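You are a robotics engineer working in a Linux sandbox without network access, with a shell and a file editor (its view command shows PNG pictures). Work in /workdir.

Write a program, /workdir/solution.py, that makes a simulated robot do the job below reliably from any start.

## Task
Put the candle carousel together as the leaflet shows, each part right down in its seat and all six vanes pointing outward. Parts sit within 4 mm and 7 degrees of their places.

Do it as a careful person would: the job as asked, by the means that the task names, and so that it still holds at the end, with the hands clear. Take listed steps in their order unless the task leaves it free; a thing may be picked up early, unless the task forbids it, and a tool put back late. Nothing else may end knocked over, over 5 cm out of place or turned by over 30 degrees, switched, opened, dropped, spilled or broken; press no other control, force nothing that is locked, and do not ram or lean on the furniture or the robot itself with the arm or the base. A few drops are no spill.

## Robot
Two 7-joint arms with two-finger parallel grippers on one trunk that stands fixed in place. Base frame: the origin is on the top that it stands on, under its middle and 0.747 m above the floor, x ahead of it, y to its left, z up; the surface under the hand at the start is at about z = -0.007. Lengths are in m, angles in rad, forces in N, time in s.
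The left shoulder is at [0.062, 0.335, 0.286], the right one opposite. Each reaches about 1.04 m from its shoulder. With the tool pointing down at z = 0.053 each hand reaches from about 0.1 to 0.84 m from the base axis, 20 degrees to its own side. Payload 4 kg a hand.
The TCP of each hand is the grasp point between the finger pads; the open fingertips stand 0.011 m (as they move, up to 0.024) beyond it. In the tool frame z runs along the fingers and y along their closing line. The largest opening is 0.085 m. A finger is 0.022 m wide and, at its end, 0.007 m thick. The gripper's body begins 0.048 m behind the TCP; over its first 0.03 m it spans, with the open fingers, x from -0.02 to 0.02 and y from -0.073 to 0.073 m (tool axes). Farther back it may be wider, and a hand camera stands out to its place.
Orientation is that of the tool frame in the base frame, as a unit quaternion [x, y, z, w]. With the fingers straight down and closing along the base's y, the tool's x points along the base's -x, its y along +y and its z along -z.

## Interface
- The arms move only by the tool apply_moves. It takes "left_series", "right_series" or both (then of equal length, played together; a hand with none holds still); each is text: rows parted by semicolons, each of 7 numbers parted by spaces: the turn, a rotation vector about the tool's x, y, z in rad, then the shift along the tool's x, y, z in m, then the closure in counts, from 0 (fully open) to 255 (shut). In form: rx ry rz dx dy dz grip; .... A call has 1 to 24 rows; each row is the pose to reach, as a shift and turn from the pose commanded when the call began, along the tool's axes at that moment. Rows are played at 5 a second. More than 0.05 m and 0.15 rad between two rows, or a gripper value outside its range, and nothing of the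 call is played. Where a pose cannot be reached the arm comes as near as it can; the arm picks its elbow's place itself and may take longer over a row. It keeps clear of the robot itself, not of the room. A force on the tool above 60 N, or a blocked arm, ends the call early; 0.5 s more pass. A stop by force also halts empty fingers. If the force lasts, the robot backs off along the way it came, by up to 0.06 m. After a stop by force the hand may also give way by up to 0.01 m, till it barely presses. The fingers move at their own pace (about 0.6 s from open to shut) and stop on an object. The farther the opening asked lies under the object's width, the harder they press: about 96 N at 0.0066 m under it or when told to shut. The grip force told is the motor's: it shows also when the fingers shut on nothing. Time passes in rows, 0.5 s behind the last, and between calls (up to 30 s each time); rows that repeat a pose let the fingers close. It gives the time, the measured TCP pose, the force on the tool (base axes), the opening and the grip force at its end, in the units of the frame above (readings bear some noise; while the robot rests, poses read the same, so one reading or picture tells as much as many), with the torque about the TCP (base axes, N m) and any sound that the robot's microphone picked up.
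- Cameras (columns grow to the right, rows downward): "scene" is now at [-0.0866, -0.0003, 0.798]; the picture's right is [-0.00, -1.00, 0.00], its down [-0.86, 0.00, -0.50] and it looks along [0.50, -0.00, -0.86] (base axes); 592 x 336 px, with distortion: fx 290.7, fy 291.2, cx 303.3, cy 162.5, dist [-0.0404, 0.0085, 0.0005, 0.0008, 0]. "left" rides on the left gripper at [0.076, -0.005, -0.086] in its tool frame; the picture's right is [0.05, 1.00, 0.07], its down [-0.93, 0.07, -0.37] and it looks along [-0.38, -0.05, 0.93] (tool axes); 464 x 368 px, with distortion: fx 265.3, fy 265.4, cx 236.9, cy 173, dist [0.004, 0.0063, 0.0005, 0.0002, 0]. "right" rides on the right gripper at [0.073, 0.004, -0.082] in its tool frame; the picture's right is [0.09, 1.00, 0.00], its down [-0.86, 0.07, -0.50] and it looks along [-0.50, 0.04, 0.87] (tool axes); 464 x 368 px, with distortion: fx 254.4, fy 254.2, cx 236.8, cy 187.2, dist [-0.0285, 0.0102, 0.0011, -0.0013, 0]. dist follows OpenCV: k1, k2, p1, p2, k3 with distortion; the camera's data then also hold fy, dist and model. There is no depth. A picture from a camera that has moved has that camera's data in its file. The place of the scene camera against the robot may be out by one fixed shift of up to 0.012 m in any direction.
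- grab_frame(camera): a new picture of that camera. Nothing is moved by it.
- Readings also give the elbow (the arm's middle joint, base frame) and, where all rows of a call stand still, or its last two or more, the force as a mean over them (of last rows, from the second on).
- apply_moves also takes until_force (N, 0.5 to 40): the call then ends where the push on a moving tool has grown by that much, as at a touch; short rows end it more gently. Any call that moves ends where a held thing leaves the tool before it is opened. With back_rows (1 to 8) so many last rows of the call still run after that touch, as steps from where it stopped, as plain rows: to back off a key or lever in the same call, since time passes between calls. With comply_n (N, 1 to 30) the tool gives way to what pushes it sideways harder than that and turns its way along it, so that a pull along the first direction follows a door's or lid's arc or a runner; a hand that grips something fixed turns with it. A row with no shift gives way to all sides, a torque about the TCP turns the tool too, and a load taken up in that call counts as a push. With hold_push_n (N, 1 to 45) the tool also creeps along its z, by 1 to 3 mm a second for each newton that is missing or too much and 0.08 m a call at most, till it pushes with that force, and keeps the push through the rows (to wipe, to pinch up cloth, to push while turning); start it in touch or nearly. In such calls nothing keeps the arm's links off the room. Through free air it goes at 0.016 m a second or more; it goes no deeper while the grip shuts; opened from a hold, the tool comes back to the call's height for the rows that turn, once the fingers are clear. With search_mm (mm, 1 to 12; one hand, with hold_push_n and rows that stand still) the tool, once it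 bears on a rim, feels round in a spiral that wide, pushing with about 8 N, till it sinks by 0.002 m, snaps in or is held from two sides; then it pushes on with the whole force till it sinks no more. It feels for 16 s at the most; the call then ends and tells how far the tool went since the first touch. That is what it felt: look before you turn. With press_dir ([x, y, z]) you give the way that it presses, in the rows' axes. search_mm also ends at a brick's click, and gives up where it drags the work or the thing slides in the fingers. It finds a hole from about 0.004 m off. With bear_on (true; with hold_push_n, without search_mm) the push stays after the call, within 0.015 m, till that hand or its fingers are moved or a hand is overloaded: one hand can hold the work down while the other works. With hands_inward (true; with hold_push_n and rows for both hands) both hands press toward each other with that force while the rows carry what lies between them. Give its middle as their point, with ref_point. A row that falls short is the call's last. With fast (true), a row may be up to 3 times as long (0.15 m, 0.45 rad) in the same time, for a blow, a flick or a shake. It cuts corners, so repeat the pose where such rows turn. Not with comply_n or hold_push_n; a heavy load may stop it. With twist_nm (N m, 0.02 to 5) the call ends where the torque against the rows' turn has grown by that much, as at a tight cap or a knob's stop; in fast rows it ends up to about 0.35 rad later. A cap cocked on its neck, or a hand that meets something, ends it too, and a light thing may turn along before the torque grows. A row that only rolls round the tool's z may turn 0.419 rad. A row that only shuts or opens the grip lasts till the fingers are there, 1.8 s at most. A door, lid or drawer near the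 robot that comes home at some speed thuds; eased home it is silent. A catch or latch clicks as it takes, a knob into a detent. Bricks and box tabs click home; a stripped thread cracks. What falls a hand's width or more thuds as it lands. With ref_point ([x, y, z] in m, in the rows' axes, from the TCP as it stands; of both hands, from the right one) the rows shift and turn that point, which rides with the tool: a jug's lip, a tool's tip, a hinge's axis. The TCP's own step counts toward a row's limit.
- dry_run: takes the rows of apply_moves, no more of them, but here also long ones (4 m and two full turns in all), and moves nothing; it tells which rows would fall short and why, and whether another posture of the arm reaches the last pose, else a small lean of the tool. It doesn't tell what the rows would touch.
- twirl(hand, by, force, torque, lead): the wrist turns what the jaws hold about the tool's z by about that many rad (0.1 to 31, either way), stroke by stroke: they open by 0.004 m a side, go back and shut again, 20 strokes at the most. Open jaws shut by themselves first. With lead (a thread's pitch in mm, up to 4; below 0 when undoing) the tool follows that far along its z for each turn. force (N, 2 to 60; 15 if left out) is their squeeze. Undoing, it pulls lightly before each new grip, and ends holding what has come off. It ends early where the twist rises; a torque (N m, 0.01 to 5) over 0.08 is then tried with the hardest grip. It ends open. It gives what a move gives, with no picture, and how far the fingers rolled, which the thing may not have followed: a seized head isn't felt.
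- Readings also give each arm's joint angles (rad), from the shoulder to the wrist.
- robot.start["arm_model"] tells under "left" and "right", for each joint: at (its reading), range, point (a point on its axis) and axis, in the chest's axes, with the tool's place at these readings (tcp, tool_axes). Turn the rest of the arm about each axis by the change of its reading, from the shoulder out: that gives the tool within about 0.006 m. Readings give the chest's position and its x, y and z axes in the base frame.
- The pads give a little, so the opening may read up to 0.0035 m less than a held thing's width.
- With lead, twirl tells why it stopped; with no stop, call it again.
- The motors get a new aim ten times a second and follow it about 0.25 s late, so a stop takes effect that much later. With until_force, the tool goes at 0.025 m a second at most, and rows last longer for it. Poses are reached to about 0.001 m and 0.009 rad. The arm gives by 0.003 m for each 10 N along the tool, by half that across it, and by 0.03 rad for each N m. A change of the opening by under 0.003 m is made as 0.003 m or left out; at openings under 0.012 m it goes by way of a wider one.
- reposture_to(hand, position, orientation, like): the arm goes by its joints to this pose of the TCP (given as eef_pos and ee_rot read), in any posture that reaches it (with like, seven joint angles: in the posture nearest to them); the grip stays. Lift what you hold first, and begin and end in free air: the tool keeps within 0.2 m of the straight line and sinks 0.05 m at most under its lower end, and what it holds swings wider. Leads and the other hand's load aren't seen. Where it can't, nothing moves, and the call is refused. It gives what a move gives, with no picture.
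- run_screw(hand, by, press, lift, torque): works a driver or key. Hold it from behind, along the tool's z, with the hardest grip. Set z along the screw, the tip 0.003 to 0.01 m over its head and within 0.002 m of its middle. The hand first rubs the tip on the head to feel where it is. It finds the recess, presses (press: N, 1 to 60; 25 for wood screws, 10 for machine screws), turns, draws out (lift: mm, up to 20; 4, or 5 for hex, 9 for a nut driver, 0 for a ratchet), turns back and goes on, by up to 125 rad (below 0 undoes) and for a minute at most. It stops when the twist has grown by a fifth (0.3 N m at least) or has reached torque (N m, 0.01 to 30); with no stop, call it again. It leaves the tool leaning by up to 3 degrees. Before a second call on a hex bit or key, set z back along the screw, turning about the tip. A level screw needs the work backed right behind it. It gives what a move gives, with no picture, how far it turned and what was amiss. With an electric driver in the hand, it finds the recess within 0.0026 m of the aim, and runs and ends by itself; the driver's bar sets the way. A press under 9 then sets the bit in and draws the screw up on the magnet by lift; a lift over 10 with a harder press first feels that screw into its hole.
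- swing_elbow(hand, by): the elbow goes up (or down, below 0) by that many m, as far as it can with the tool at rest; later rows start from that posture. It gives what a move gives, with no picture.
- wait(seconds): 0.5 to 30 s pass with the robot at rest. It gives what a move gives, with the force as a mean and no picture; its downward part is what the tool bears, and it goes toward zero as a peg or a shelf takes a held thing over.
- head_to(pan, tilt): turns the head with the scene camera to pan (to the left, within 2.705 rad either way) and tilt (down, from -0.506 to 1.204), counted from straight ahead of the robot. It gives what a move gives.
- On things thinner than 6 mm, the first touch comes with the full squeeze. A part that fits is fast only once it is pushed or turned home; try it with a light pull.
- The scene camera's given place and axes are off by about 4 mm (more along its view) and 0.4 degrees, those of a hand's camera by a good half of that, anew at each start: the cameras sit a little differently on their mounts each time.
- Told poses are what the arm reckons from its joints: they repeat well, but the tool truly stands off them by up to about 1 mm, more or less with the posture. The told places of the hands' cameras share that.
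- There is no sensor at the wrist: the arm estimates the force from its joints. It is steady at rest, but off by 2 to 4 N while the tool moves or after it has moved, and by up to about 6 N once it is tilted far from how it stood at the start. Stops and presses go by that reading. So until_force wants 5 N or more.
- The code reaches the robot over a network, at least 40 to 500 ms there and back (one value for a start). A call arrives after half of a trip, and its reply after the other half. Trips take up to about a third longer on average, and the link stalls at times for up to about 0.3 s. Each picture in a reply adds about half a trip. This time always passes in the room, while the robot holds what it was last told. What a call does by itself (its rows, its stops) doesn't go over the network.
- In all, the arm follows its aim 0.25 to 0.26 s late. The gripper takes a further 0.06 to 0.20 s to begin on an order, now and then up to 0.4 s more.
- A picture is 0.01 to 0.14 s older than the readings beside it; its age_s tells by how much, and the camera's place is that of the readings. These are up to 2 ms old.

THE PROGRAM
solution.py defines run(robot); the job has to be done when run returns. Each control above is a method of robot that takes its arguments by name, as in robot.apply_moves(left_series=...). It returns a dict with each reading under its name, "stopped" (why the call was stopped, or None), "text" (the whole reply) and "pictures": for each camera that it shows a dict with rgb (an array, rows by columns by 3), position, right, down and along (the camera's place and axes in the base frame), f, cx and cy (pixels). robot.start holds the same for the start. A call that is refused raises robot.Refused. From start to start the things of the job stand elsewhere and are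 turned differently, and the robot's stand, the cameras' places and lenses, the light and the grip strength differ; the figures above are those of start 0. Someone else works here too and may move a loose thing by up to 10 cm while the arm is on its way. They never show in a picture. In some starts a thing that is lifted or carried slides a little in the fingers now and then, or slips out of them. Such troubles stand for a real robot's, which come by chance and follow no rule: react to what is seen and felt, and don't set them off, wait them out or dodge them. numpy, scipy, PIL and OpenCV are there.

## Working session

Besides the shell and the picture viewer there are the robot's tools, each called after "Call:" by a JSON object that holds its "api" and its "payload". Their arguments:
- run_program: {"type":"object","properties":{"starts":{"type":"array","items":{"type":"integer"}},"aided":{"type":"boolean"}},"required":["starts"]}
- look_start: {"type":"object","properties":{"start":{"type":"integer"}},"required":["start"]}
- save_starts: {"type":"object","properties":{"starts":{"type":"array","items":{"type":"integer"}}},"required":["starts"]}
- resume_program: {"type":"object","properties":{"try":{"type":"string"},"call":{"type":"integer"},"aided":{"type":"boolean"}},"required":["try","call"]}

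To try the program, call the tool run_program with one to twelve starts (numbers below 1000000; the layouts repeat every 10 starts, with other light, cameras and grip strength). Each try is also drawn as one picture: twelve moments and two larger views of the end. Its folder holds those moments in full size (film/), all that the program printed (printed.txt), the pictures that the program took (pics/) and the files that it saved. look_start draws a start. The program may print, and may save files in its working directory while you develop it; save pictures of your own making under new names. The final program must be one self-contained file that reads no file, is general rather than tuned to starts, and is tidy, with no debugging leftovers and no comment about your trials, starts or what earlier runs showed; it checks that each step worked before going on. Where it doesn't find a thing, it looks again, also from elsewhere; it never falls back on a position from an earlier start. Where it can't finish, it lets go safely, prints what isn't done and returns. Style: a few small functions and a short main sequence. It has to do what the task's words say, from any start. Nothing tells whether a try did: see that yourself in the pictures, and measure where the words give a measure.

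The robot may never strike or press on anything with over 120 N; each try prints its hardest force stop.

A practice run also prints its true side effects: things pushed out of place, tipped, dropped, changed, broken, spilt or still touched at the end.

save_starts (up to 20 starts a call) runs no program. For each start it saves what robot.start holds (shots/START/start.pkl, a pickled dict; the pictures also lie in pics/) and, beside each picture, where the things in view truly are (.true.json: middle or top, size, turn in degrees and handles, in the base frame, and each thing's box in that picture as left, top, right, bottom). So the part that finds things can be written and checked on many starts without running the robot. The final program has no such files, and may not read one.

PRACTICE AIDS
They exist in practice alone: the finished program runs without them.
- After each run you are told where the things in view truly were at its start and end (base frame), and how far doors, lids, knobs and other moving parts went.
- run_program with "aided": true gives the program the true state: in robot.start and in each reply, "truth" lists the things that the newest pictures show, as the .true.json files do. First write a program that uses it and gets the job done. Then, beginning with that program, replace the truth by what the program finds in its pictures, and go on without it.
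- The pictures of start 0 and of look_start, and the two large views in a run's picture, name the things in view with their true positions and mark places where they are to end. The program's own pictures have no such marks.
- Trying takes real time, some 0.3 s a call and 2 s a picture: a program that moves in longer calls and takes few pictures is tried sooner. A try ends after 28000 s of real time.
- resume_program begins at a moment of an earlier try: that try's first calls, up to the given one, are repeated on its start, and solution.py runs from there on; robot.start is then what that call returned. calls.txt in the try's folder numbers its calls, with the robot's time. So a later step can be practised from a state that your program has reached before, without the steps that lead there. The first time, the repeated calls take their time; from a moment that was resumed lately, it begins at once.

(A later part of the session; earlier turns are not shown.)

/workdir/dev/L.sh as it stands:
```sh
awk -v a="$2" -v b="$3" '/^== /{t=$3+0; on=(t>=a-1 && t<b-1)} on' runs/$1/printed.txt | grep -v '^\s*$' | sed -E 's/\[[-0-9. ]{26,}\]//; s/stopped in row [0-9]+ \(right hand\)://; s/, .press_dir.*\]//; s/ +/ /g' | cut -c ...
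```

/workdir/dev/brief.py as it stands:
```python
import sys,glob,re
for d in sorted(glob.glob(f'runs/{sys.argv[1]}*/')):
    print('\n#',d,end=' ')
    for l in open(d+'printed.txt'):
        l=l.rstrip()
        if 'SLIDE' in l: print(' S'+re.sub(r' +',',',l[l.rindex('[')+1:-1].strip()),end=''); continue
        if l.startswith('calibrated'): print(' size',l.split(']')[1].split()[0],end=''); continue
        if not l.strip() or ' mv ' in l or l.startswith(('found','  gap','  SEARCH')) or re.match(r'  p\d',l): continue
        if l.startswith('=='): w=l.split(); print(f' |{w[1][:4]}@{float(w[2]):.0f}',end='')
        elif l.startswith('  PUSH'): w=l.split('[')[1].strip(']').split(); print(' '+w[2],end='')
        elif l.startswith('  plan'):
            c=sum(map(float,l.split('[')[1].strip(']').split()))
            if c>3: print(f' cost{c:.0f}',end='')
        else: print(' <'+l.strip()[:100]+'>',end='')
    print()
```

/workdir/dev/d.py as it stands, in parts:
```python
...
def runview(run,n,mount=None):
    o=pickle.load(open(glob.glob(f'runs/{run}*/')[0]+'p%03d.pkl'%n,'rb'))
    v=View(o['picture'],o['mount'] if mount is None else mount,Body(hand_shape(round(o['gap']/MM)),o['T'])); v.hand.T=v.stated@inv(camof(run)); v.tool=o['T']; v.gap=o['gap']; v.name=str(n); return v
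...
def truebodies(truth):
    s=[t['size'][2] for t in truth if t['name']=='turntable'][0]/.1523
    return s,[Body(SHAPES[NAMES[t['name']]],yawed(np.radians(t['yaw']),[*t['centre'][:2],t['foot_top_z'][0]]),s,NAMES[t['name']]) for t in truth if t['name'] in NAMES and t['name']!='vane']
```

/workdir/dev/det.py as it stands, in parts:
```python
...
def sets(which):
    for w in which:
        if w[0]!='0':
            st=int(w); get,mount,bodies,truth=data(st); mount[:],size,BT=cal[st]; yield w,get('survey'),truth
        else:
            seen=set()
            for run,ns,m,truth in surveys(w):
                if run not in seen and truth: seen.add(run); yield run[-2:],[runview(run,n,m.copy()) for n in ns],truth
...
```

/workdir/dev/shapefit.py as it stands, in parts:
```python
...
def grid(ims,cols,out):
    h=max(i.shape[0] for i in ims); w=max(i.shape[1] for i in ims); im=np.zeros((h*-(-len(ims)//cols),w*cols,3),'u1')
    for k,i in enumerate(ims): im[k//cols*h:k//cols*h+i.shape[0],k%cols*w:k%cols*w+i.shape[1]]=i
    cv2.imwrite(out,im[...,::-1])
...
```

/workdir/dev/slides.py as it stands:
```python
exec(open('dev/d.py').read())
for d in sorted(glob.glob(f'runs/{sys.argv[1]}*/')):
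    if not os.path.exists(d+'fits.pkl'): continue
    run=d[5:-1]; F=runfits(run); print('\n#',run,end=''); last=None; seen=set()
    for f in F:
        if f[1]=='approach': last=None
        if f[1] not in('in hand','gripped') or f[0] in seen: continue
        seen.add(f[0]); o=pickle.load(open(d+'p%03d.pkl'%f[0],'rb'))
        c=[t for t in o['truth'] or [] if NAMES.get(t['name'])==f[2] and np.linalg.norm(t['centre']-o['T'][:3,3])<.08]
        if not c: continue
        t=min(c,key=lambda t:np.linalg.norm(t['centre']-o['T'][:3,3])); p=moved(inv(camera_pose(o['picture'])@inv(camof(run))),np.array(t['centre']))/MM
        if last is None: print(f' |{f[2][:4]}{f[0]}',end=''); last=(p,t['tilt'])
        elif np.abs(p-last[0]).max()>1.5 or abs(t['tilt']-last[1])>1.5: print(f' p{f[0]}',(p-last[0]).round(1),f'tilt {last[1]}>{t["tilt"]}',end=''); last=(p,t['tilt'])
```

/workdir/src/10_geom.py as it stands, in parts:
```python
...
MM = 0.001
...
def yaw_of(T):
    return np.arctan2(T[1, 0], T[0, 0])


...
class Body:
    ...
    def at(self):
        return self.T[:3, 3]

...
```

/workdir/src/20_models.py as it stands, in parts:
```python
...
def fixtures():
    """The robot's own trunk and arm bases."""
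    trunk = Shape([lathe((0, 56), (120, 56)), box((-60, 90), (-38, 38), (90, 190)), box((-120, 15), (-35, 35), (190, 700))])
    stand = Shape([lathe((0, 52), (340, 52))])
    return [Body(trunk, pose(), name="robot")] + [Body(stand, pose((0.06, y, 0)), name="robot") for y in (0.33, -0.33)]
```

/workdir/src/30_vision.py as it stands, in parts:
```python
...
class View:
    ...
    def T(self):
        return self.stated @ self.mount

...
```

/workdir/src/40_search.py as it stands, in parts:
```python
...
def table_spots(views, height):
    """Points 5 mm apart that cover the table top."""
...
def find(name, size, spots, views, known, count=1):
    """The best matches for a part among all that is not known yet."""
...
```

Call:
{"api": "run_program", "payload": {"starts": [47,49,50,51,52,53,54,55,56,58], "aided": true}}

```text
start 47: the program ran to its end; ended at 841 s after 498 calls; force stops 0; side effects: none; picture: runs/011_start47/film.png
truly, at the start (base frame, m): carousel base middle [0.38, -0.15, 0.014], turned 166.0 degrees; turntable middle [0.14, -0.052, 0.069], turned 156.0 degrees; toy fir middle [0.337, 0.19, 0.023], turned -82.0 degrees; toy snowman middle [0.079, 0.129, 0.022], turned -108.0 degrees; turned post middle [0.259, -0.019, 0.057], turned 139.0 degrees; turned post middle [0.286, 0.048, 0.057], turned 155.0 degrees; cross beam middle [0.467, -0.012, 0.0], turned 140.0 degrees; small candle middle [0.359, 0.079, 0.027], turned 121.0 degrees; small candle middle [0.251, 0.082, 0.027], turned 107.0 degrees; small candle middle [0.149, 0.133, 0.027], turned 110.0 degrees; small candle middle [0.211, 0.159, 0.027], turned 151.0 degrees; vane hub middle [0.624, -0.107, 0.006], turned 154.0 degrees; vane middle [0.723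, -0.257, 0.015], turned -42.0 degrees; vane middle [0.687, -0.296, 0.015], turned -42.0 degrees; vane middle [0.652, -0.335, 0.015], turned -42.0 degrees; vane middle [0.616, -0.374, 0.015], turned -42.0 degrees
truly, at the end (base frame, m): carousel base middle [0.379, -0.151, 0.014], turned 166.0 degrees; turntable middle [0.379, -0.151, 0.088], turned 172.0 degrees; toy fir middle [0.384, -0.12, 0.051], turned -149.0 degrees; toy snowman middle [0.374, -0.181, 0.049], turned 9.0 degrees; turned post middle [0.307, -0.133, 0.074], turned 113.0 degrees; turned post middle [0.45, -0.168, 0.074], turned 123.0 degrees; cross beam middle [0.378, -0.15, 0.128], turned 166.0 degrees; small candle middle [0.4, -0.223, 0.046], turned 33.0 degrees; small candle middle [0.358, -0.078, 0.046], turned 73.0 degrees; small candle middle [0.431, -0.096, 0.046], turned 50.0 degrees; small candle middle [0.326, -0.205, 0.046], turned 84.0 degrees; vane hub middle [0.379, -0.15, 0.158], turned -178.0 degrees; vane middle [0.313, -0.153, 0.169], turned -178.0 degrees; vane middle [0.414, -0.206, 0.169], turned -58.0 degrees; vane middle [0.409, -0.092, 0.168], turned 62.0 degrees; vane middle [0.348, -0.209, 0.169], turned -118.0 degrees

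start 49: the program ran to its end; ended at 765 s after 456 calls; force stops 0; side effects: none; picture: runs/011_start49/film.png
truly, at the start (base frame, m): carousel base middle [0.429, -0.122, 0.015], turned 156.0 degrees; turntable middle [0.126, -0.087, 0.07], turned 105.0 degrees; toy fir middle [0.392, 0.073, 0.024], turned 45.0 degrees; toy snowman middle [0.427, 0.164, 0.022], turned 35.0 degrees; turned post middle [0.441, 0.1, 0.058], turned 134.0 degrees; turned post middle [0.22, 0.027, 0.058], turned 113.0 degrees; cross beam middle [0.55, 0.02, 0.0], turned 132.0 degrees; small candle middle [0.473, 0.147, 0.028], turned 134.0 degrees; small candle middle [0.29, 0.055, 0.028], turned 130.0 degrees; small candle middle [0.367, 0.213, 0.028], turned 162.0 degrees; small candle middle [0.319, 0.229, 0.028], turned 96.0 degrees; vane hub middle [0.652, -0.087, 0.006], turned -142.0 degrees; vane middle [0.768, -0.213, 0.016], turned -49.0 degrees; vane middle [0.727, -0.248, 0.015], turned -49.0 degrees; vane middle [0.686, -0.283, 0.016], turned -49.0 degrees; vane middle [0.645, -0.318, 0.015], turned -49.0 degrees
truly, at the end (base frame, m): carousel base middle [0.426, -0.123, 0.015], turned 156.0 degrees; turntable middle [0.426, -0.123, 0.09], turned 135.0 degrees; toy fir middle [0.448, -0.101, 0.052], turned -56.0 degrees; toy snowman middle [0.403, -0.146, 0.05], turned 54.0 degrees; turned post middle [0.495, -0.153, 0.076], turned 107.0 degrees; turned post middle [0.357, -0.093, 0.076], turned 76.0 degrees; cross beam middle [0.426, -0.123, 0.131], turned 156.0 degrees; small candle middle [0.488, -0.077, 0.047], turned 122.0 degrees; small candle middle [0.364, -0.169, 0.047], turned -108.0 degrees; small candle middle [0.417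, -0.047, 0.047], turned 71.0 degrees; small candle middle [0.434, -0.2, 0.047], turned 79.0 degrees; vane hub middle [0.426, -0.123, 0.161], turned -114.0 degrees; vane middle [0.453, -0.061, 0.171], turned 66.0 degrees; vane middle [0.387, -0.068, 0.171], turned 126.0 degrees; vane middle [0.466, -0.177, 0.173], turned -54.0 degrees; vane middle [0.359, -0.129, 0.172], turned -174.0 degrees

start 50: the program ran to its end; ended at 832 s after 487 calls; force stops 0; side effects: none; picture: runs/011_start50/film.png
truly, at the start (base frame, m): carousel base middle [0.391, -0.154, 0.013], turned 137.0 degrees; turntable middle [0.209, -0.06, 0.066], turned 142.0 degrees; toy fir middle [0.165, 0.245, 0.021], turned 160.0 degrees; toy snowman middle [0.337, 0.068, 0.02], turned -177.0 degrees; turned post middle [0.417, 0.069, 0.055], turned 99.0 degrees; turned post middle [0.374, 0.015, 0.055], turned 115.0 degrees; cross beam middle [0.555, -0.102, -0.002], turned 142.0 degrees; small candle middle [0.259, 0.102, 0.025], turned 96.0 degrees; small candle middle [0.361, 0.183, 0.025], turned 116.0 degrees; small candle middle [0.375, 0.125, 0.025], turned 95.0 degrees; small candle middle [0.316, 0.167, 0.025], turned 140.0 degrees; vane hub middle [0.484, -0.326, 0.005], turned -156.0 degrees; vane middle [0.698, -0.294, 0.013], turned -46.0 degrees; vane middle [0.661, -0.33, 0.013], turned -46.0 degrees; vane middle [0.623, -0.366, 0.013], turned -46.0 degrees; vane middle [0.586, -0.401, 0.013], turned -46.0 degrees
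truly, at the end (base frame, m): carousel base middle [0.391, -0.154, 0.013], turned 137.0 degrees; turntable middle [0.391, -0.154, 0.085], turned 146.0 degrees; toy snowman middle [0.374, -0.178, 0.047], turned -95.0 degrees; turned post middle [0.444, -0.203, 0.071], turned 60.0 degrees; turned post middle [0.338, -0.105, 0.071], turned 70.0 degrees; cross beam middle [0.391, -0.154, 0.124], turned 137.0 degrees; small candle middle [0.375, -0.226, 0.044], turned -26.0 degrees; small candle middle [0.321, -0.176, 0.044], turned 17.0 degrees; small candle middle [0.407, -0.082, 0.044], turned 86.0 degrees; small candle middle [0.462, -0.132, 0.044], turned 73.0 degrees; vane hub middle [0.391, -0.153, 0.153], turned -116.0 degrees; vane middle [0.427, -0.207, 0.165], turned -56.0 degrees; vane middle [0.455, -0.149, 0.163], turned 4.0 degrees; vane middle [0.42, -0.095, 0.162], turned 64.0 degrees; vane middle [0.355, -0.099, 0.163], turned 124.0 degrees; vane middle [0.327, -0.157, 0.164], turned -176.0 degrees

start 51: the program ran to its end; ended at 974 s after 457 calls; force stops 0; side effects: none; picture: runs/011_start51/film.png
truly, at the start (base frame, m): carousel base middle [0.416, -0.053, 0.018], turned 146.0 degrees; turntable middle [0.205, 0.044, 0.073], turned 164.0 degrees; toy fir middle [0.159, 0.152, 0.027], turned -58.0 degrees; toy snowman middle [0.124, -0.099, 0.026], turned 76.0 degrees; turned post middle [0.332, 0.106, 0.062], turned 157.0 degrees; turned post middle [0.41, 0.163, 0.062], turned 121.0 degrees; cross beam middle [0.538, 0.043, 0.003], turned 143.0 degrees; small candle middle [0.363, 0.151, 0.031], turned 129.0 degrees; small candle middle [0.262, 0.178, 0.031], turned 129.0 degrees; small candle middle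 [0.327, 0.244, 0.031], turned 141.0 degrees; small candle middle [0.304, 0.159, 0.031], turned 167.0 degrees; vane hub middle [0.528, -0.196, 0.01], turned -47.0 degrees; vane middle [0.767, -0.171, 0.019], turned -46.0 degrees; vane middle [0.729, -0.208, 0.019], turned -46.0 degrees; vane middle [0.69, -0.245, 0.019], turned -46.0 degrees; vane middle [0.651, -0.282, 0.019], turned -46.0 degrees
truly, at the end (base frame, m): carousel base middle [0.415, -0.054, 0.018], turned 146.0 degrees; turntable middle [0.415, -0.054, 0.094], turned 145.0 degrees; toy snowman middle [0.397, -0.079, 0.054], turned -26.0 degrees; turned post middle [0.477, -0.096, 0.079], turned 118.0 degrees; turned post middle [0.352, -0.012, 0.079], turned 95.0 degrees; cross beam middle [0.415, -0.054, 0.134], turned 146.0 degrees; small candle middle [0.484, -0.02, 0.05], turned -55.0 degrees; small candle middle [0.409, -0.13, 0.05], turned 39.0 degrees; small candle middle [0.346, -0.087, 0.05], turned 145.0 degrees; small candle middle [0.42, 0.023, 0.05], turned -140.0 degrees; vane hub middle [0.415, -0.054, 0.164], turned -49.0 degrees; vane middle [0.371, -0.003, 0.175], turned 131.0 degrees; vane middle [0.459, -0.104, 0.175], turned -49.0 degrees; vane middle [0.393, -0.117, 0.175], turned -109.0 degrees; vane middle [0.437, 0.01, 0.175], turned 71.0 degrees; vane middle [0.349, -0.067, 0.175], turned -169.0 degrees

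start 52: the program ran to its end; ended at 877 s after 453 calls; force stops 0; side effects: none; picture: runs/011_start52/film.png
truly, at the start (base frame, m): carousel base middle [0.389, -0.102, 0.014], turned 127.0 degrees; turntable middle [0.198, 0.04, 0.067], turned 150.0 degrees; toy fir middle [0.217, -0.204, 0.023], turned 32.0 degrees; toy snowman middle [0.191, 0.189, 0.022], turned 158.0 degrees; turned post middle [0.325, 0.063, 0.056], turned 142.0 degrees; turned post middle [0.26, 0.144, 0.056], turned 163.0 degrees; cross beam middle [0.565, 0.002, 0.0], turned 117.0 degrees; small candle middle [0.436, 0.146, 0.027], turned 166.0 degrees; small candle middle [0.365, 0.198, 0.027], turned 107.0 degrees; small candle middle [0.334, 0.13, 0.027], turned 165.0 degrees; small candle middle [0.306, 0.245, 0.027], turned 159.0 degrees; vane hub middle [0.488, -0.244, 0.006], turned 172.0 degrees; vane middle [0.731, -0.361, 0.001], turned 35.0 degrees; vane middle [0.716, -0.2, 0.015], turned -44.0 degrees; vane middle [0.68, -0.237, 0.015], turned -44.0 degrees; vane middle [0.644, -0.274, 0.015], turned -44.0 degrees
truly, at the end (base frame, m): carousel base middle [0.388, -0.103, 0.014], turned 127.0 degrees; turntable middle [0.389, -0.102, 0.087], turned 136.0 degrees; toy snowman middle [0.368, -0.124, 0.048], turned 132.0 degrees; turned post middle [0.432, -0.16, 0.073], turned 81.0 degrees; turned post middle [0.346, -0.045, 0.073], turned 171.0 degrees; cross beam middle [0.389, -0.103, 0.125], turned -53.0 degrees; small candle middle [0.315, -0.111, 0.045], turned 76.0 degrees; small candle middle [0.418, -0.035, 0.045], turned 146.0 degrees; small candle middle [0.462, -0.094, 0.045], turned 96.0 degrees; small candle middle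 [0.359, -0.17, 0.045], turned -174.0 degrees; vane hub middle [0.389, -0.103, 0.154], turned -113.0 degrees; vane middle [0.325, -0.111, 0.166], turned -173.0 degrees; vane middle [0.364, -0.162, 0.165], turned -113.0 degrees; vane middle [0.428, -0.154, 0.164], turned -53.0 degrees; vane middle [0.414, -0.043, 0.165], turned 67.0 degrees; vane middle [0.453, -0.094, 0.164], turned 7.0 degrees

start 53: the program ran to its end; ended at 975 s after 457 calls; force stops 0; side effects: none; picture: runs/011_start53/film.png
truly, at the start (base frame, m): carousel base middle [0.383, -0.081, 0.019], turned -58.0 degrees; turntable middle [0.096, -0.105, 0.076], turned 62.0 degrees; toy fir middle [0.237, 0.193, 0.028], turned 108.0 degrees; toy snowman middle [0.143, 0.045, 0.027], turned -69.0 degrees; turned post middle [0.414, 0.104, 0.064], turned 171.0 degrees; turned post middle [0.228, 0.066, 0.064], turned 142.0 degrees; cross beam middle [0.573, 0.0, 0.004], turned 138.0 degrees; small candle middle [0.258, 0.131, 0.032], turned 165.0 degrees; small candle middle [0.32, 0.143, 0.032], turned 127.0 degrees; small candle middle [0.33, 0.101, 0.032], turned 104.0 degrees; small candle middle [0.279, 0.244, 0.032], turned 125.0 degrees; vane hub middle [0.584, -0.161, 0.011], turned -142.0 degrees; vane middle [0.769, -0.172, 0.02], turned -46.0 degrees; vane middle [0.729, -0.211, 0.02], turned -46.0 degrees; vane middle [0.689, -0.249, 0.02], turned -46.0 degrees; vane middle [0.649, -0.287, 0.02], turned -46.0 degrees
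truly, at the end (base frame, m): carousel base middle [0.383, -0.082, 0.019], turned -58.0 degrees; turntable middle [0.382, -0.081, 0.097], turned -116.0 degrees; toy fir middle [0.353, -0.067, 0.057], turned 74.0 degrees; turned post middle [0.342, -0.016, 0.082], turned 180.0 degrees; turned post middle [0.423, -0.147, 0.082], turned 78.0 degrees; cross beam middle [0.382, -0.082, 0.138], turned -58.0 degrees; small candle middle [0.345, -0.151, 0.052], turned 162.0 degrees; small candle middle [0.461, -0.079, 0.052], turned 93.0 degrees; small candle middle [0.42, -0.012, 0.052], turned 12.0 degrees; small candle middle [0.303, -0.084, 0.052], turned 102.0 degrees; vane hub middle [0.382, -0.082, 0.169], turned -117.0 degrees; vane middle [0.413, -0.02, 0.181], turned 63.0 degrees; vane middle [0.351, -0.143, 0.18], turned -117.0 degrees; vane middle [0.451, -0.078, 0.181], turned 3.0 degrees; vane middle [0.314, -0.086, 0.181], turned -177.0 degrees; vane middle [0.42, -0.139, 0.18], turned -57.0 degrees

start 54: the program ran to its end; ended at 800 s after 344 calls; force stops 0; side effects: none; picture: runs/011_start54/film.png
truly, at the start (base frame, m): carousel base middle [0.449, -0.05, 0.013], turned 154.0 degrees; turntable middle [0.155, -0.133, 0.068], turned -155.0 degrees; toy fir middle [0.187, 0.209, 0.022], turned -134.0 degrees; toy snowman middle [0.281, 0.182, 0.02], turned -28.0 degrees; turned post middle [0.332, 0.051, 0.056], turned 113.0 degrees; turned post middle [0.356, 0.101, 0.056], turned 126.0 degrees; cross beam middle [0.527, 0.083, -0.002], turned -36.0 degrees; small candle middle [0.431, 0.192, 0.026], turned 134.0 degrees; small candle middle [0.373, 0.134, 0.026], turned 110.0 degrees; small candle middle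 [0.314, 0.217, 0.026], turned 176.0 degrees; small candle middle [0.23, 0.202, 0.026], turned 158.0 degrees; vane hub middle [0.661, -0.071, 0.004], turned -1.0 degrees; vane middle [0.873, -0.235, -0.001], turned -81.0 degrees; vane middle [0.735, -0.175, 0.014], turned -39.0 degrees; vane middle [0.701, -0.217, 0.014], turned -39.0 degrees; vane middle [0.667, -0.258, 0.014], turned -39.0 degrees
truly, at the end (base frame, m): carousel base middle [0.448, -0.051, 0.013], turned 153.0 degrees; turntable middle [0.449, -0.051, 0.088], turned 164.0 degrees; toy fir middle [0.476, -0.043, 0.05], turned 17.0 degrees; toy snowman middle [0.422, -0.06, 0.048], turned -115.0 degrees; turned post middle [0.515, -0.084, 0.073], turned 87.0 degrees; turned post middle [0.382, -0.018, 0.073], turned 86.0 degrees; cross beam middle [0.564, 0.043, -0.002], turned -37.0 degrees; small candle middle [0.453, -0.128, 0.045], turned 120.0 degrees; small candle middle [0.512, -0.009, 0.045], turned 81.0 degrees; small candle middle [0.385, -0.093, 0.045], turned -170.0 degrees; small candle middle [0.444, 0.025, 0.045], turned 45.0 degrees; vane hub middle [0.661, -0.071, 0.004], turned -1.0 degrees; vane middle [0.735, -0.175, 0.014], turned -39.0 degrees; vane middle [0.701, -0.217, 0.014], turned -39.0 degrees; vane middle [0.667, -0.258, 0.014], turned -39.0 degrees; vane middle [0.634, -0.3, 0.014], turned -39.0 degrees

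start 55: the program ran to its end; ended at 885 s after 458 calls; force stops 0; side effects: none; picture: runs/011_start55/film.png
truly, at the start (base frame, m): carousel base middle [0.34, -0.17, 0.013], turned 118.0 degrees; turntable middle [0.137, -0.064, 0.069], turned -52.0 degrees; toy fir middle [0.059, 0.078, 0.022], turned 149.0 degrees; toy snowman middle [0.129, 0.077, 0.021], turned 95.0 degrees; turned post middle [0.288, 0.035, 0.058], turned 159.0 degrees; turned post middle [0.207, 0.071, 0.058], turned 160.0 degrees; cross beam middle [0.432, -0.01, -0.002], turned -37.0 degrees; small candle middle [0.337, 0.062, 0.026], turned 162.0 degrees; small candle middle [0.263, 0.004, 0.026], turned 104.0 degrees; small candle middle [0.265, 0.067, 0.026], turned 173.0 degrees; small candle middle [0.254, 0.155, 0.026], turned 131.0 degrees; vane hub middle [0.598, -0.117, 0.005], turned -99.0 degrees; vane middle [0.763, -0.229, -0.001], turned -28.0 degrees; vane middle [0.663, -0.244, 0.014], turned -40.0 degrees; vane middle [0.628, -0.286, 0.014], turned -40.0 degrees; vane middle [0.593, -0.329, 0.014], turned -40.0 degrees
truly, at the end (base frame, m): carousel base middle [0.339, -0.17, 0.013], turned 118.0 degrees; turntable middle [0.339, -0.17, 0.09], turned 3.0 degrees; toy fir middle [0.337, -0.138, 0.051], turned 177.0 degrees; toy snowman middle [0.341, -0.201, 0.049], turned -41.0 degrees; turned post middle [0.303, -0.103, 0.075], turned 155.0 degrees; turned post middle [0.375, -0.237, 0.075], turned 80.0 degrees; cross beam middle [0.339, -0.17, 0.131], turned 118.0 degrees; small candle middle [0.381, -0.103, 0.046], turned 121.0 degrees; small candle middle [0.261, -0.167, 0.046], turned -65.0 degrees; small candle middle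 [0.298, -0.236, 0.046], turned 45.0 degrees; small candle middle [0.417, -0.173, 0.046], turned 115.0 degrees; vane hub middle [0.339, -0.17, 0.162], turned -122.0 degrees; vane middle [0.763, -0.229, -0.001], turned -28.0 degrees; vane middle [0.663, -0.244, 0.014], turned -40.0 degrees; vane middle [0.628, -0.286, 0.014], turned -40.0 degrees; vane middle [0.593, -0.329, 0.014], turned -40.0 degrees

start 56: the program ran to its end; ended at 1055 s after 540 calls; force stops 0; side effects: none; picture: runs/011_start56/film.png
truly, at the start (base frame, m): carousel base middle [0.414, -0.212, 0.011], turned -9.0 degrees; turntable middle [0.191, -0.073, 0.065], turned -1.0 degrees; toy fir middle [0.158, 0.077, 0.02], turned 135.0 degrees; toy snowman middle [0.259, 0.079, 0.019], turned 9.0 degrees; turned post middle [0.285, 0.022, 0.054], turned 121.0 degrees; turned post middle [0.212, 0.043, 0.054], turned 168.0 degrees; cross beam middle [0.443, 0.025, -0.004], turned -34.0 degrees; small candle middle [0.399, -0.003, 0.024], turned 161.0 degrees; small candle middle [0.311, 0.073, 0.024], turned 121.0 degrees; small candle middle [0.189, 0.132, 0.024], turned 157.0 degrees; small candle middle [0.079, 0.149, 0.024], turned 165.0 degrees; vane hub middle [0.563, -0.074, 0.003], turned -149.0 degrees; vane middle [0.773, -0.219, 0.012], turned -45.0 degrees; vane middle [0.736, -0.257, 0.012], turned -45.0 degrees; vane middle [0.698, -0.294, 0.012], turned -45.0 degrees; vane middle [0.661, -0.332, 0.012], turned -45.0 degrees
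truly, at the end (base frame, m): carousel base middle [0.413, -0.21, 0.011], turned -9.0 degrees; turntable middle [0.413, -0.21, 0.085], turned -31.0 degrees; toy fir middle [0.429, -0.183, 0.047], turned 112.0 degrees; toy snowman middle [0.397, -0.237, 0.046], turned 175.0 degrees; turned post middle [0.34, -0.198, 0.071], turned 83.0 degrees; turned post middle [0.486, -0.221, 0.071], turned 146.0 degrees; cross beam middle [0.413, -0.21, 0.125], turned -9.0 degrees; small candle middle [0.365, -0.269, 0.043], turned 132.0 degrees; small candle middle [0.461, -0.151, 0.043], turned 79.0 degrees; small candle middle [0.44, -0.281, 0.043], turned 67.0 degrees; small candle middle [0.386, -0.139, 0.043], turned 110.0 degrees; vane hub middle [0.413, -0.21, 0.155], turned -128.0 degrees; vane middle [0.388, -0.148, 0.165], turned 112.0 degrees; vane middle [0.438, -0.271, 0.167], turned -68.0 degrees; vane middle [0.372, -0.262, 0.166], turned -128.0 degrees; vane middle [0.347, -0.2, 0.165], turned 172.0 degrees

start 58: the program ran to its end; ended at 944 s after 511 calls; force stops 0; side effects: none; picture: runs/011_start58/film.png
truly, at the start (base frame, m): carousel base middle [0.403, -0.11, 0.011], turned 148.0 degrees; turntable middle [0.185, -0.07, 0.068], turned 32.0 degrees; toy fir middle [0.107, 0.252, 0.021], turned 100.0 degrees; toy snowman middle [0.238, 0.11, 0.019], turned -120.0 degrees; turned post middle [0.275, 0.047, 0.056], turned 177.0 degrees; turned post middle [0.187, 0.054, 0.056], turned 153.0 degrees; cross beam middle [0.475, 0.034, -0.004], turned 150.0 degrees; small candle middle [0.341, 0.09, 0.025], turned 120.0 degrees; small candle middle [0.298, 0.126, 0.025], turned 148.0 degrees; small candle middle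 [0.191, 0.116, 0.025], turned 123.0 degrees; small candle middle [0.24, 0.17, 0.025], turned 112.0 degrees; vane hub middle [0.619, -0.076, 0.003], turned -16.0 degrees; vane middle [0.846, -0.247, -0.003], turned -30.0 degrees; vane middle [0.721, -0.243, 0.012], turned -43.0 degrees; vane middle [0.684, -0.283, 0.012], turned -43.0 degrees; vane middle [0.646, -0.323, 0.012], turned -43.0 degrees
truly, at the end (base frame, m): carousel base middle [0.403, -0.111, 0.011], turned 149.0 degrees; turntable middle [0.403, -0.111, 0.088], turned 23.0 degrees; toy fir middle [0.389, -0.081, 0.049], turned -93.0 degrees; toy snowman middle [0.415, -0.14, 0.048], turned 157.0 degrees; turned post middle [0.337, -0.071, 0.073], turned 148.0 degrees; turned post middle [0.467, -0.15, 0.073], turned 115.0 degrees; cross beam middle [0.403, -0.111, 0.129], turned 149.0 degrees; small candle middle [0.471, -0.073, 0.044], turned 16.0 degrees; small candle middle [0.404, -0.033, 0.044], turned 147.0 degrees; small candle middle [0.401, -0.189, 0.044], turned 116.0 degrees; small candle middle [0.334, -0.148, 0.044], turned 107.0 degrees; vane hub middle [0.402, -0.111, 0.16], turned -1.0 degrees; vane middle [0.846, -0.247, -0.003], turned -30.0 degrees; vane middle [0.653, -0.17, 0.008], turned -38.0 degrees; vane middle [0.369, -0.051, 0.171], turned 119.0 degrees; vane middle [0.367, -0.169, 0.17], turned -121.0 degrees
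```

```bash
cd /workdir && python dev/brief.py 011
```

```text
# runs/011_start47/  |turn@0 size 0.986 S-0.6,2.2,-3. S0.,2.2,-3.2 S-0.4,2.2,-3.4 S-0.2,2.2,-3.2 -1.2 |fir@151 S0.2,-2.4,0.4 S-0.4,-2.,1. S-0.8,-2.2,0. S0.,-2.,1.4 6. S-1.,-2.4,1. 0.4 |snow@200 9.8 8. 9.3 8.9 7.5 0.4 |cand@261 S0.8,-0.6,-3.6 0.8 |cand@301 S0.,1.4,0.2 S0.8,0.4,-3.6 1.2 |cand@335 S0.4,-1.4,-3.8 1.3 |cand@372 0.1 |post@411 1.3 |post@445 S0.,-0.4,-1.4 15.4 2. |beam@481 0.6 |hub@515 <MISSED hub p101> <hub: a part has been moved> |hub@524 0.8 |vane@591 1. |vane@632 0.6 |vane@669 S0.2,0.2,3.2 0.4 |vane@710 0.9 |vane@755 1.2 |vane@799 cost3 0.2

# runs/011_start49/  |turn@0 size 1.006 -0.9 |fir@148 6.6 S0.,0.2,-0.8 -0.6 |snow@197 cost3 1.5 |cand@236 S0.,-1.4,-5.2 0.7 |cand@273 -0.7 |cand@311 0.2 |cand@344 S1.2,-0.2,-2. -0.8 |post@382 0.9 |post@423 0.6 |beam@456 1.1 |hub@489 -0.4 |vane@523 0.4 |vane@564 0.5 |vane@600 0.1 |vane@641 0.9 |vane@686 1.3 |vane@726 0.7

# runs/011_start50/  |turn@0 size 0.96 <MISSED turntable p13> <turntable: a part has been moved> |turn@114 -0.6 |fir@195 S-0.8,0.2,-1.8 -0.5 |snow@239 cost4 7.9 6.7 8.7 7.4 6. -0.6 |cand@308 -0.8 |cand@346 -0.3 |cand@384 S0.6,-0.8,-4.6 0.4 |cand@420 0. |post@460 1. |post@493 0.3 |beam@525 S0.,3.2,0. S0.,3.2,0.2 S0.,3.,0.2 S0.2,3.4,0. 0.9 |hub@558 -0.6 |vane@593 1.2 |vane@636 0.2 |vane@671 1. |vane@705 0.4 |vane@749 -0. |vane@788 cost6 S0.,2.,0.2 S0.2,1.4,1. S0.2,1.,3.4 S2.2,-1.8,-0.2 1.7

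# runs/011_start51/  |turn@0 size 0.998 -0.3 |fir@164 -0.5 |snow@222 7.9 -0.1 |cand@285 S0.,1.6,0. 1.1 |cand@339 -0.5 |cand@386 0.1 |cand@447 S0.,-1.4,-4.4 0.8 |post@494 S0.,0.6,1. -0.2 |post@539 0.6 |beam@580 S0.,3.2,0. S0.,3.,0. S0.,3.,0. S0.,3.,-1.4 0.7 |hub@622 -0.1 |vane@669 1. |vane@721 S1.,2.,-1.8 0.7 |vane@769 0.7 |vane@819 0.4 |vane@872 cost7 S1.6,-1.,0. 2.2 |vane@922 0.8

# runs/011_start52/  |turn@0 size 0.959 -0.6 |fir@154 -0.1 |snow@201 cost3 9.9 1.1 |cand@251 S1.,0.,-2.4 -0.8 |cand@295 S1.2,-0.4,-3. 0.3 |cand@339 -0.5 |cand@383 -0.7 |post@427 S-0.6,-0.6,0.6 2.3 |post@470 1.5 |beam@511 0.7 |hub@555 -0.6 |vane@602 0.3 |vane@651 0.3 |vane@694 0.7 |vane@732 S2.4,4.,0.8 1.1 |vane@781 0.4 |vane@827 0.6

# runs/011_start53/  |turn@0 size 1.025 -0.2 |fir@189 6.5 -0.7 |snow@247 cost4 0.1 |cand@304 -0.9 |cand@356 -0.9 |cand@402 -0.6 |cand@448 0.3 |post@493 0.1 |post@537 1. |beam@578 0.4 |hub@627 -0.4 |vane@673 S0.6,0.,1.4 0.2 |vane@722 0.9 |vane@775 S2.,1.8,1. -1.5 |vane@827 S0.,-0.8,2.2 1.5 |vane@866 0.6 |vane@914 cost7 -0.1

# runs/011_start54/  |turn@0 size 0.996 -0.4 |fir@162 S0.,-1.2,0. S0.,-0.8,0. S-0.6,-1.,0. -0.4 |snow@223 1.1 |cand@300 -0.5 |cand@352 S0.4,-1.,-3. 0.8 |cand@401 -0.4 |cand@447 S-2.4,-0.4,3.6 0.2 |post@496 1.6 |post@540 S0.,-2.,0. S0.,-1.8,-0.2 S0.,-2.,0.2 S0.,-1.8,0. 0. |beam@581 <MISSED beam p85> <beam: a part has been moved> |beam@591 cost56 <beam: there is no room to take it> |beam@620 cost56 <beam: there is no room to take it> |beam@660 cost56 <beam: there is no room to take it> |beam@701 cost56 <beam: there is no room to take it> |beam@742 cost56 <beam: there is no room to take it> <Stopped: the beam could not be seated. Not in place: beam, hub, vane, vane, vane, vane, vane, vane.>

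# runs/011_start55/  |turn@0 size 1.022 -0.2 |fir@160 cost5 0.2 |snow@210 7.4 0.2 |cand@263 S0.,-1.4,-3.2 1.1 |cand@304 -0.5 |cand@343 S0.,-2.4,-9.8 2.7 |cand@399 11.3 0.2 |post@444 1.7 |post@480 12.9 S0.,-0.8,-1. 2.1 |beam@521 0.5 |hub@563 -0. |vane@606 cost128 <vane: there is no room to take it> |vane@606 cost128 <vane: there is no room to take it> |vane@629 cost3 1.1 |vane@722 cost128 <vane: there is no room to take it> |vane@722 cost128 <vane: there is no room to take it> |vane@743 cost129 <vane: there is no room to take it> |vane@775 cost128 <vane: there is no room to take it> |vane@808 cost129 <vane: there is no room to take it> |vane@841 cost128 <vane: there is no room to take it> <Stopped: the vane could not be seated. Not in place: vane, vane, vane, vane, vane.>

# runs/011_start56/  |turn@0 size 0.987 <MISSED turntable p12> <turntable: a part has been moved> |turn@121 -0.4 |fir@206 S-5.2,-1.,0. S-6.,-2.,0. 3. |snow@256 7.8 7.4 7.3 9.3 0.4 |cand@323 -0.2 |cand@370 S0.8,-0.4,-4. 0.5 |cand@413 -0.5 |cand@451 0.5 |post@496 S0.,-1.,-2.2 2.7 |post@538 0.9 |beam@576 0.6 |hub@616 0.5 |vane@653 1.1 |vane@699 0.5 |vane@741 -0. |vane@788 0. |vane@838 cost5 -0.2 |vane@884 cost124 <vane: there is no room to take it> |vane@884 cost105 <vane: there is no room to take it> |vane@910 cost106 <vane: there is no room to take it> |vane@943 cost105 <vane: there is no room to take it> |vane@977 cost105 <vane: there is no room to take it> |vane@1011 cost106 <vane: there is no room to take it> <Stopped: the vane could not be seated. Not in place: vane.>

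# runs/011_start58/  |turn@0 size 1.016 -0.5 |fir@148 cost4 <REFUSED it found no way there; nothing moved [[ 1.49  0.7   0.    1.1  -0.    1.34 -2.79]]> 7.1 -0.3 |snow@206 cost4 0.7 |cand@249 S0.,-1.,-3.6 0.5 |cand@290 -0.3 |cand@330 -0.8 |cand@369 -0.2 |post@407 0.5 |post@445 1.2 |beam@481 0.6 |hub@518 -0.2 |vane@556 0.4 |vane@598 0.4 |vane@645 <vane: it slipped out of the fingers> |vane@672 0.9 |vane@746 0.7 |vane@788 cost341 <vane: there is no room to take it> |vane@788 cost341 <vane: there is no room to take it> |vane@809 cost340 <vane: there is no room to take it> |vane@839 cost340 <vane: there is no room to take it> |vane@872 cost341 <vane: there is no room to take it> |vane@902 cost340 <vane: there is no room to take it> <Stopped: the vane could not be seated. Not in place: vane, vane.>
```

```bash
cd /workdir && python dev/slides.py 011 | sed -E 's/ \|[a-z]+[0-9]+( \|[a-z]+[0-9]+)*( \|[a-z]+[0-9]+)/\2/g' | cut -c1-300; for s in 54 55 56 58; do grep -E "^found (vane|beam|rack)|plan (vane|beam)" runs/011_start$s/printed.txt | tail -3 | cut -c1-330; ls runs/011_start$s/p*.pkl | tail -1; done; bash dev/L.sh 011_start58 645 672 250 | tail -8
```

```text
# 011_start47 |turn14 p15 [0.3 0.4 2.5] tilt 0>26 p16 [ 0.2 -1.   0. ] tilt 26>1 |fir22 p23 [ 0.4  0.1 -2.3] tilt 0>32 p24 [-0.6 -0.2 -0.3] tilt 32>1 |snow31 p32 [ 0.8 -1.5  0.2] tilt 0>30 p33 [-1.   0.8  0.1] tilt 30>0 p40 [0.7 0.5 0.1] tilt 0>2 |cand52 p55 [0.2 0.4 1.7] tilt 0>0 |cand68 p69 [-0.2 
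# 011_start49 |turn14 p15 [-0.2  0.4 -0.3] tilt 0>20 p16 [-0.5  0.6  0.2] tilt 20>0 |fir22 p23 [ 0.6 -0.1  0.1] tilt 0>30 p24 [ 0.7 -0.6 -0.5] tilt 30>0 p27 [ 0.6  0.8 -0.3] tilt 0>3 |snow31 p32 [ 0.1  0.3 -0.7] tilt 0>10 p33 [ 0.4 -0.2  0.1] tilt 10>0 |cand47 p50 [ 0.1 -1.6  0.1] tilt 0>0 |vane112 
# 011_start50 |turn23 p24 [0.2 1.3 0.6] tilt 0>20 p25 [-0.1 -0.1 -0.2] tilt 20>0 |fir31 p32 [0.6 1.  0. ] tilt 0>30 p33 [-0.6  0.   0.9] tilt 30>0 p35 [ 0.7  0.2 -0.5] tilt 0>2 |snow39 p40 [ 1.  -0.7 -0.5] tilt 0>29 p41 [ 0.3 -0.6  0.5] tilt 29>0 p48 [-0.3 -0.3 -0.2] tilt 0>2 |cand60 p61 [-0.4 -1.6 
# 011_start51 |fir22 p23 [-0.6  0.2 -0.6] tilt 0>30 p24 [-0.1 -0.4  0.5] tilt 30>0 p26 [ 0.1  0.8 -0.4] tilt 0>2 |snow30 p31 [ 0.1 -0.1 -0.2] tilt 0>30 p32 [-0.1 -0.3  0.2] tilt 30>0 |cand39 p43 [0.3 0.1 1.7] tilt 0>0 |cand55 p56 [ 0.7  1.3 -0. ] tilt 0>10 p57 [ 0.1 -0.2  0.4] tilt 10>0 |beam87 p88 
# 011_start52 |fir22 p23 [-0.1  1.5  0.4] tilt 0>30 p24 [ 0.2 -0.6  0.4] tilt 30>1 |snow30 p31 [0.6 0.4 0.4] tilt 0>10 p32 [-0.4 -0.7  0.4] tilt 10>0 |cand47 p48 [ 0.3 -2.3  0.1] tilt 0>0 |cand63 p67 [-1.7 -1.2  0.4] tilt 0>0 |beam87 p88 [ 2.9 -1.2  0.2] tilt 0>0 |vane104 p105 [ 0.1  1.7 -0.2] tilt 
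# 011_start53 |turn14 p15 [-0.7  1.5 -0.6] tilt 0>50 p16 [ 0.2 -0.3  1.4] tilt 50>0 |fir22 p23 [ 0.8  0.5 -0.6] tilt 0>30 p24 [-0.4 -0.6  0.9] tilt 30>0 p27 [ 1.3  0.5 -0.5] tilt 0>2 |snow31 p32 [-0.1  0.7 -0. ] tilt 0>30 p33 [-0.4 -1.  -0.3] tilt 30>0 p35 [0.7 0.6 0.2] tilt 0>2 |cand39 p41 [ 1.5 -1
# 011_start54 |turn14 p15 [-0.5  0.6 -0. ] tilt 0>10 p16 [-0.1  0.5 -0.6] tilt 10>0 |fir22 p23 [ 1.4  0.6 -2.2] tilt 0>30 p24 [ 0.4 -0.1  0.1] tilt 30>0 |snow30 p31 [-0.4  0.6 -0.4] tilt 0>30 p32 [ 0.1  0.3 -0.4] tilt 30>0 |cand62 p63 [-0.1 -0.   0.4] tilt 0>10 p64 [-0.1 -0.4  0.1] tilt 10>0 |post78
# 011_start55 |turn14 p15 [-0.7  1.1 -0.8] tilt 0>20 p16 [-0.1 -1.1 -0. ] tilt 20>0 |fir22 p23 [-1.7 -0.3 -0.3] tilt 0>30 p24 [ 0.6 -0.1  0.1] tilt 30>0 |snow30 p31 [ 1.2 -0.7  0.7] tilt 0>30 p32 [-0.9 -0.4 -1.1] tilt 30>1 |cand55 p56 [-0.8  0.6  0.1] tilt 0>20 p57 [-0.   0.5 -0.2] tilt 20>0 |cand63
# 011_start56 |fir30 p31 [-0.2  0.7 -0.2] tilt 0>30 p32 [-0.4 -0.5  0.5] tilt 30>0 |snow38 p39 [ 0.7 -0.1  0.7] tilt 0>30 p40 [ 0.4 -0.2  0.1] tilt 30>0 |cand74 p75 [-0.   0.7 -0.3] tilt 0>10 p76 [ 0.2  0.3 -0.1] tilt 10>0 |vane139 p140 [0.1 0.3 0.3] tilt 3>0 |vane147 p148 [ 0.2  0.5 -0.2] tilt 3>0
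# 011_start58 |fir22 p23 [-0.5 -0.3  0.2] tilt 0>30 p24 [0.3 0.3 0.5] tilt 30>0 |snow31 p32 [ 0.2  0.  -0. ] tilt 0>10 p33 [ 0.6  0.  -0.4] tilt 10>0 |vane104 p105 [ 0.2 -0.5 -0.3] tilt 3>1 |vane141 p142 [  0.4 117.6 -20.1] tilt 2>4
found rack [ 682. -193.   -8.][0.56 0.34]
found beam [564.  43.  -8.][0.8  0.75]
  plan beam [ 0.   55.74  0.43]
runs/011_start54/p121.pkl
found vane [ 721. -205.    8.][0.8  0.68] [ 625. -212.   16.][0.79 0.63] [ 590. -254.   16.][0.73 0.66] [ 521. -339.   16.][0.71 0.57] [ 556. -296.   16.][0.66 0.61] [ 601. -262.    8.][0.5  0.19]
found rack [ 552. -300.   -9.][0.58 0.36]
  plan vane [  0.   128.41   0.07]
runs/011_start55/p161.pkl
found vane [ 498. -426.   -4.][0.72 0.65]
found rack [ 641. -282.  -11.][0.7  0.49]
  plan vane [  0.   103.34   2.86]
runs/011_start56/p188.pkl
found vane [ 805. -224.    7.][0.77 0.7 ] [ 615. -142.   -2.][0.74 0.5 ]
found rack [ 616. -282.   -9.][0.7  0.41]
  plan vane [  0.   337.59   2.76]
runs/011_start58/p179.pkl
 mv t=666 [ 696. -220. 40.] e [ 0.4 -0.4 0.2] [-0.1 0. 0.3] F [-0.5, -1.3, 0.6] gap 10.1 
 gap 0.0101 0.0098
 p120 gripped vane q 0.00 0.00 [-0.2 -0.2 -0.1] [-0. -0.3 -0.4]
 mv t=668 [ 696. -220. 65.] e [ 0.2 -0.2 0.2] [-0.1 0. 0.3] F [-0.8, -1.1, 0.8] gap 10.1 
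 mv t=670 [ 684. -222. 267.] e [-0.5 0. -0. ] [-0.1 0. 0.3] F [-0.2, -1.5, 0.4] gap 9.5 
 mv t=672 [ 620. -161. 279.] e [0. 0. 0.] [ 0. 0. -0.] F [-0.7, 0.6, 1.7] gap 0.0 swing stopped (right hand): the held thing left the tool; the commanded pose is now the measured one 
 mv TEXT ['heard: thud', 'stopped (right hand): the held thing left the tool; the commanded pose is now the measured one']
vane: it slipped out of the fingers
```

```bash
cd /workdir && cat > /tmp/t.py <<'EOF'
exec(open('dev/d.py').read())
ims=[runview(r,n).rgb for r,n in (('011_start54',116),('011_start55',156),('011_start56',181),('011_start58',174),('011_start56',1),('011_start58',179))]
grid([np.ascontiguousarray(i) for i in ims],3,'v/s.png')
EOF
python /tmp/t.py; grep -E "^found (leaflet)" runs/011_start56/printed.txt
```

```text
found leaflet [ 457. -453.  -13.][0.62 0.57] [ 572. -598.   -7.][0.32 0.09]
found leaflet [ 440. -457.  -11.][0.59 0.14] [ 504. -479.  -10.][0.53 0.1 ]
found leaflet [ 458. -455.  -14.][0.66 0.5 ]
found leaflet [ 478. -466.  -13.][0.55 0.18] [ 423. -439.  -10.][0.46 0.1 ]
found leaflet [ 482. -468.   -9.][0.47 0.15]
found leaflet [ 439. -465.  -14.][0.58 0.22]
found leaflet [ 473. -460.  -12.][0.6 0.2]
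```

View /workdir/v/s.png

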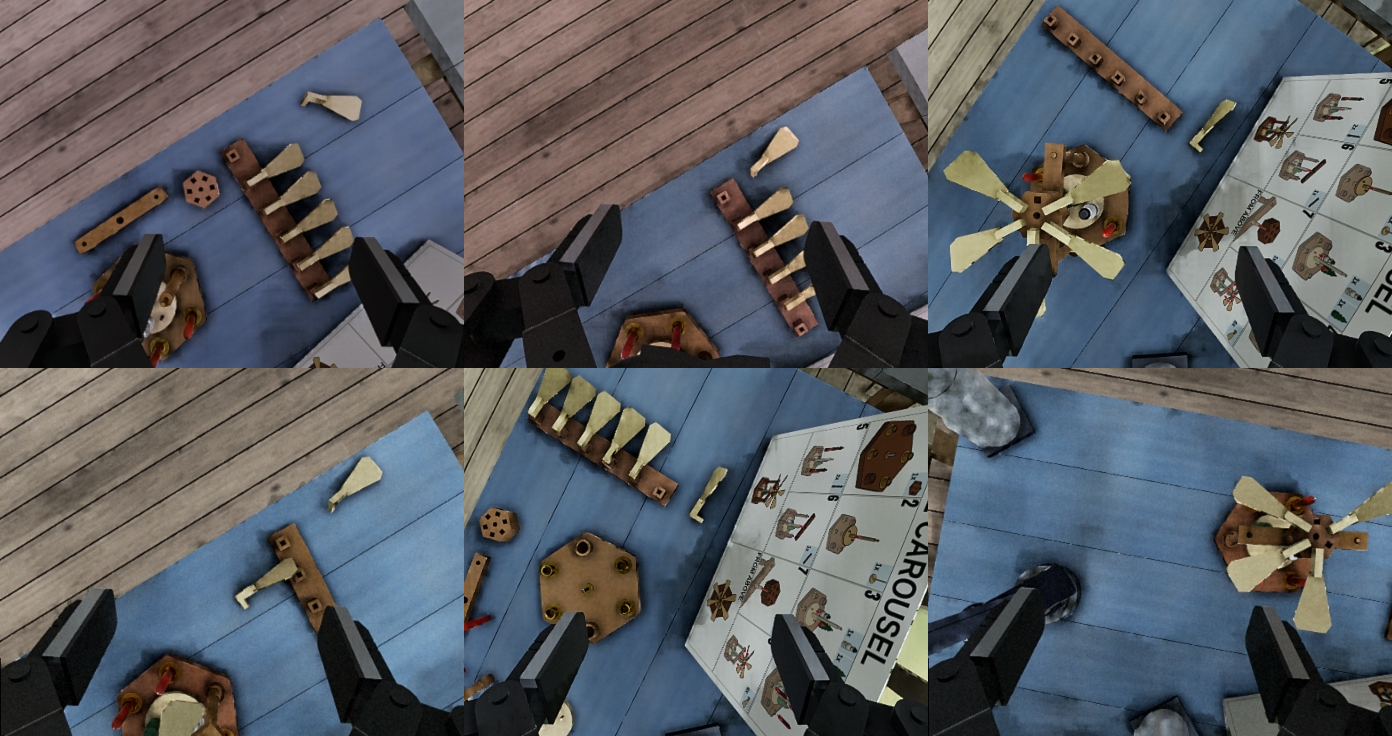

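```bash
cd /workdir; cat > /tmp/t.py <<'EOF'
import sys; sys.argv=['x']
exec(open('dev/det.py').read().split("if __name__")[0])
for st,V,truth in sets(['22','24','25','26','28','009_start36','010_start42','010_start44','010_start45','010_start46','010_start48','011_start52','011_start54','011_start56']):
    size,B=truebodies(truth); spots=table_spots(V[:4],B[0].at[2])
    import io,contextlib
    with contextlib.redirect_stdout(io.StringIO()): F=find('vane',size,spots,V[:4],fixtures()+B,6)
    print(st,len(F),[((b.at/MM).round(),(-b.T[2,:3]).round(2),round(np.degrees(yaw_of(b.T)))) for b in F if b.T[2,2]<.97],flush=True)
EOF
python /tmp/t.py 2>&1 | sed 's/array//g'
```

```text
22 6 [(([ 695., -386.,   10.]), ([ 0.2 ,  0.41, -0.89]), 35)]
24 6 [(([ 861., -194.,    9.]), ([ 0.2 ,  0.41, -0.89]), -76)]
25 6 [(([ 491., -427.,    9.]), ([ 0.2 ,  0.41, -0.89]), -31), (([ 723., -216.,    9.]), ([ 0.2 ,  0.41, -0.89]), -20)]
26 6 [(([ 494., -429.,    7.]), ([ 0.2 ,  0.41, -0.89]), -45)]
28 6 [(([ 805., -224.,    7.]), ([ 0.2 ,  0.41, -0.89]), -28)]
36 6 [(([ 498., -430.,    6.]), ([ 0.2 ,  0.41, -0.89]), -46)]
42 6 [(([ 688., -379.,   10.]), ([ 0.2 ,  0.41, -0.89]), 32)]
44 6 [(([ 863., -193.,    9.]), ([ 0.2 ,  0.41, -0.89]), -77)]
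45 6 [(([ 482., -436.,    8.]), ([ 0.2 ,  0.41, -0.89]), -27), (([ 723., -212.,    8.]), ([ 0.2 ,  0.41, -0.89]), -26)]
46 6 [(([ 495., -433.,    6.]), ([ 0.2 ,  0.41, -0.89]), -45)]
48 6 [(([ 801., -231.,    7.]), ([ 0.2 ,  0.41, -0.89]), -27)]
52 6 [(([ 694., -385.,   11.]), ([ 0.2 ,  0.41, -0.89]), 36)]
54 6 [(([ 866., -190.,    9.]), ([ 0.2 ,  0.41, -0.89]), -81)]
56 6 [(([ 505., -422.,    6.]), ([ 0.08, -0.42,  0.9 ]), -52)]
```

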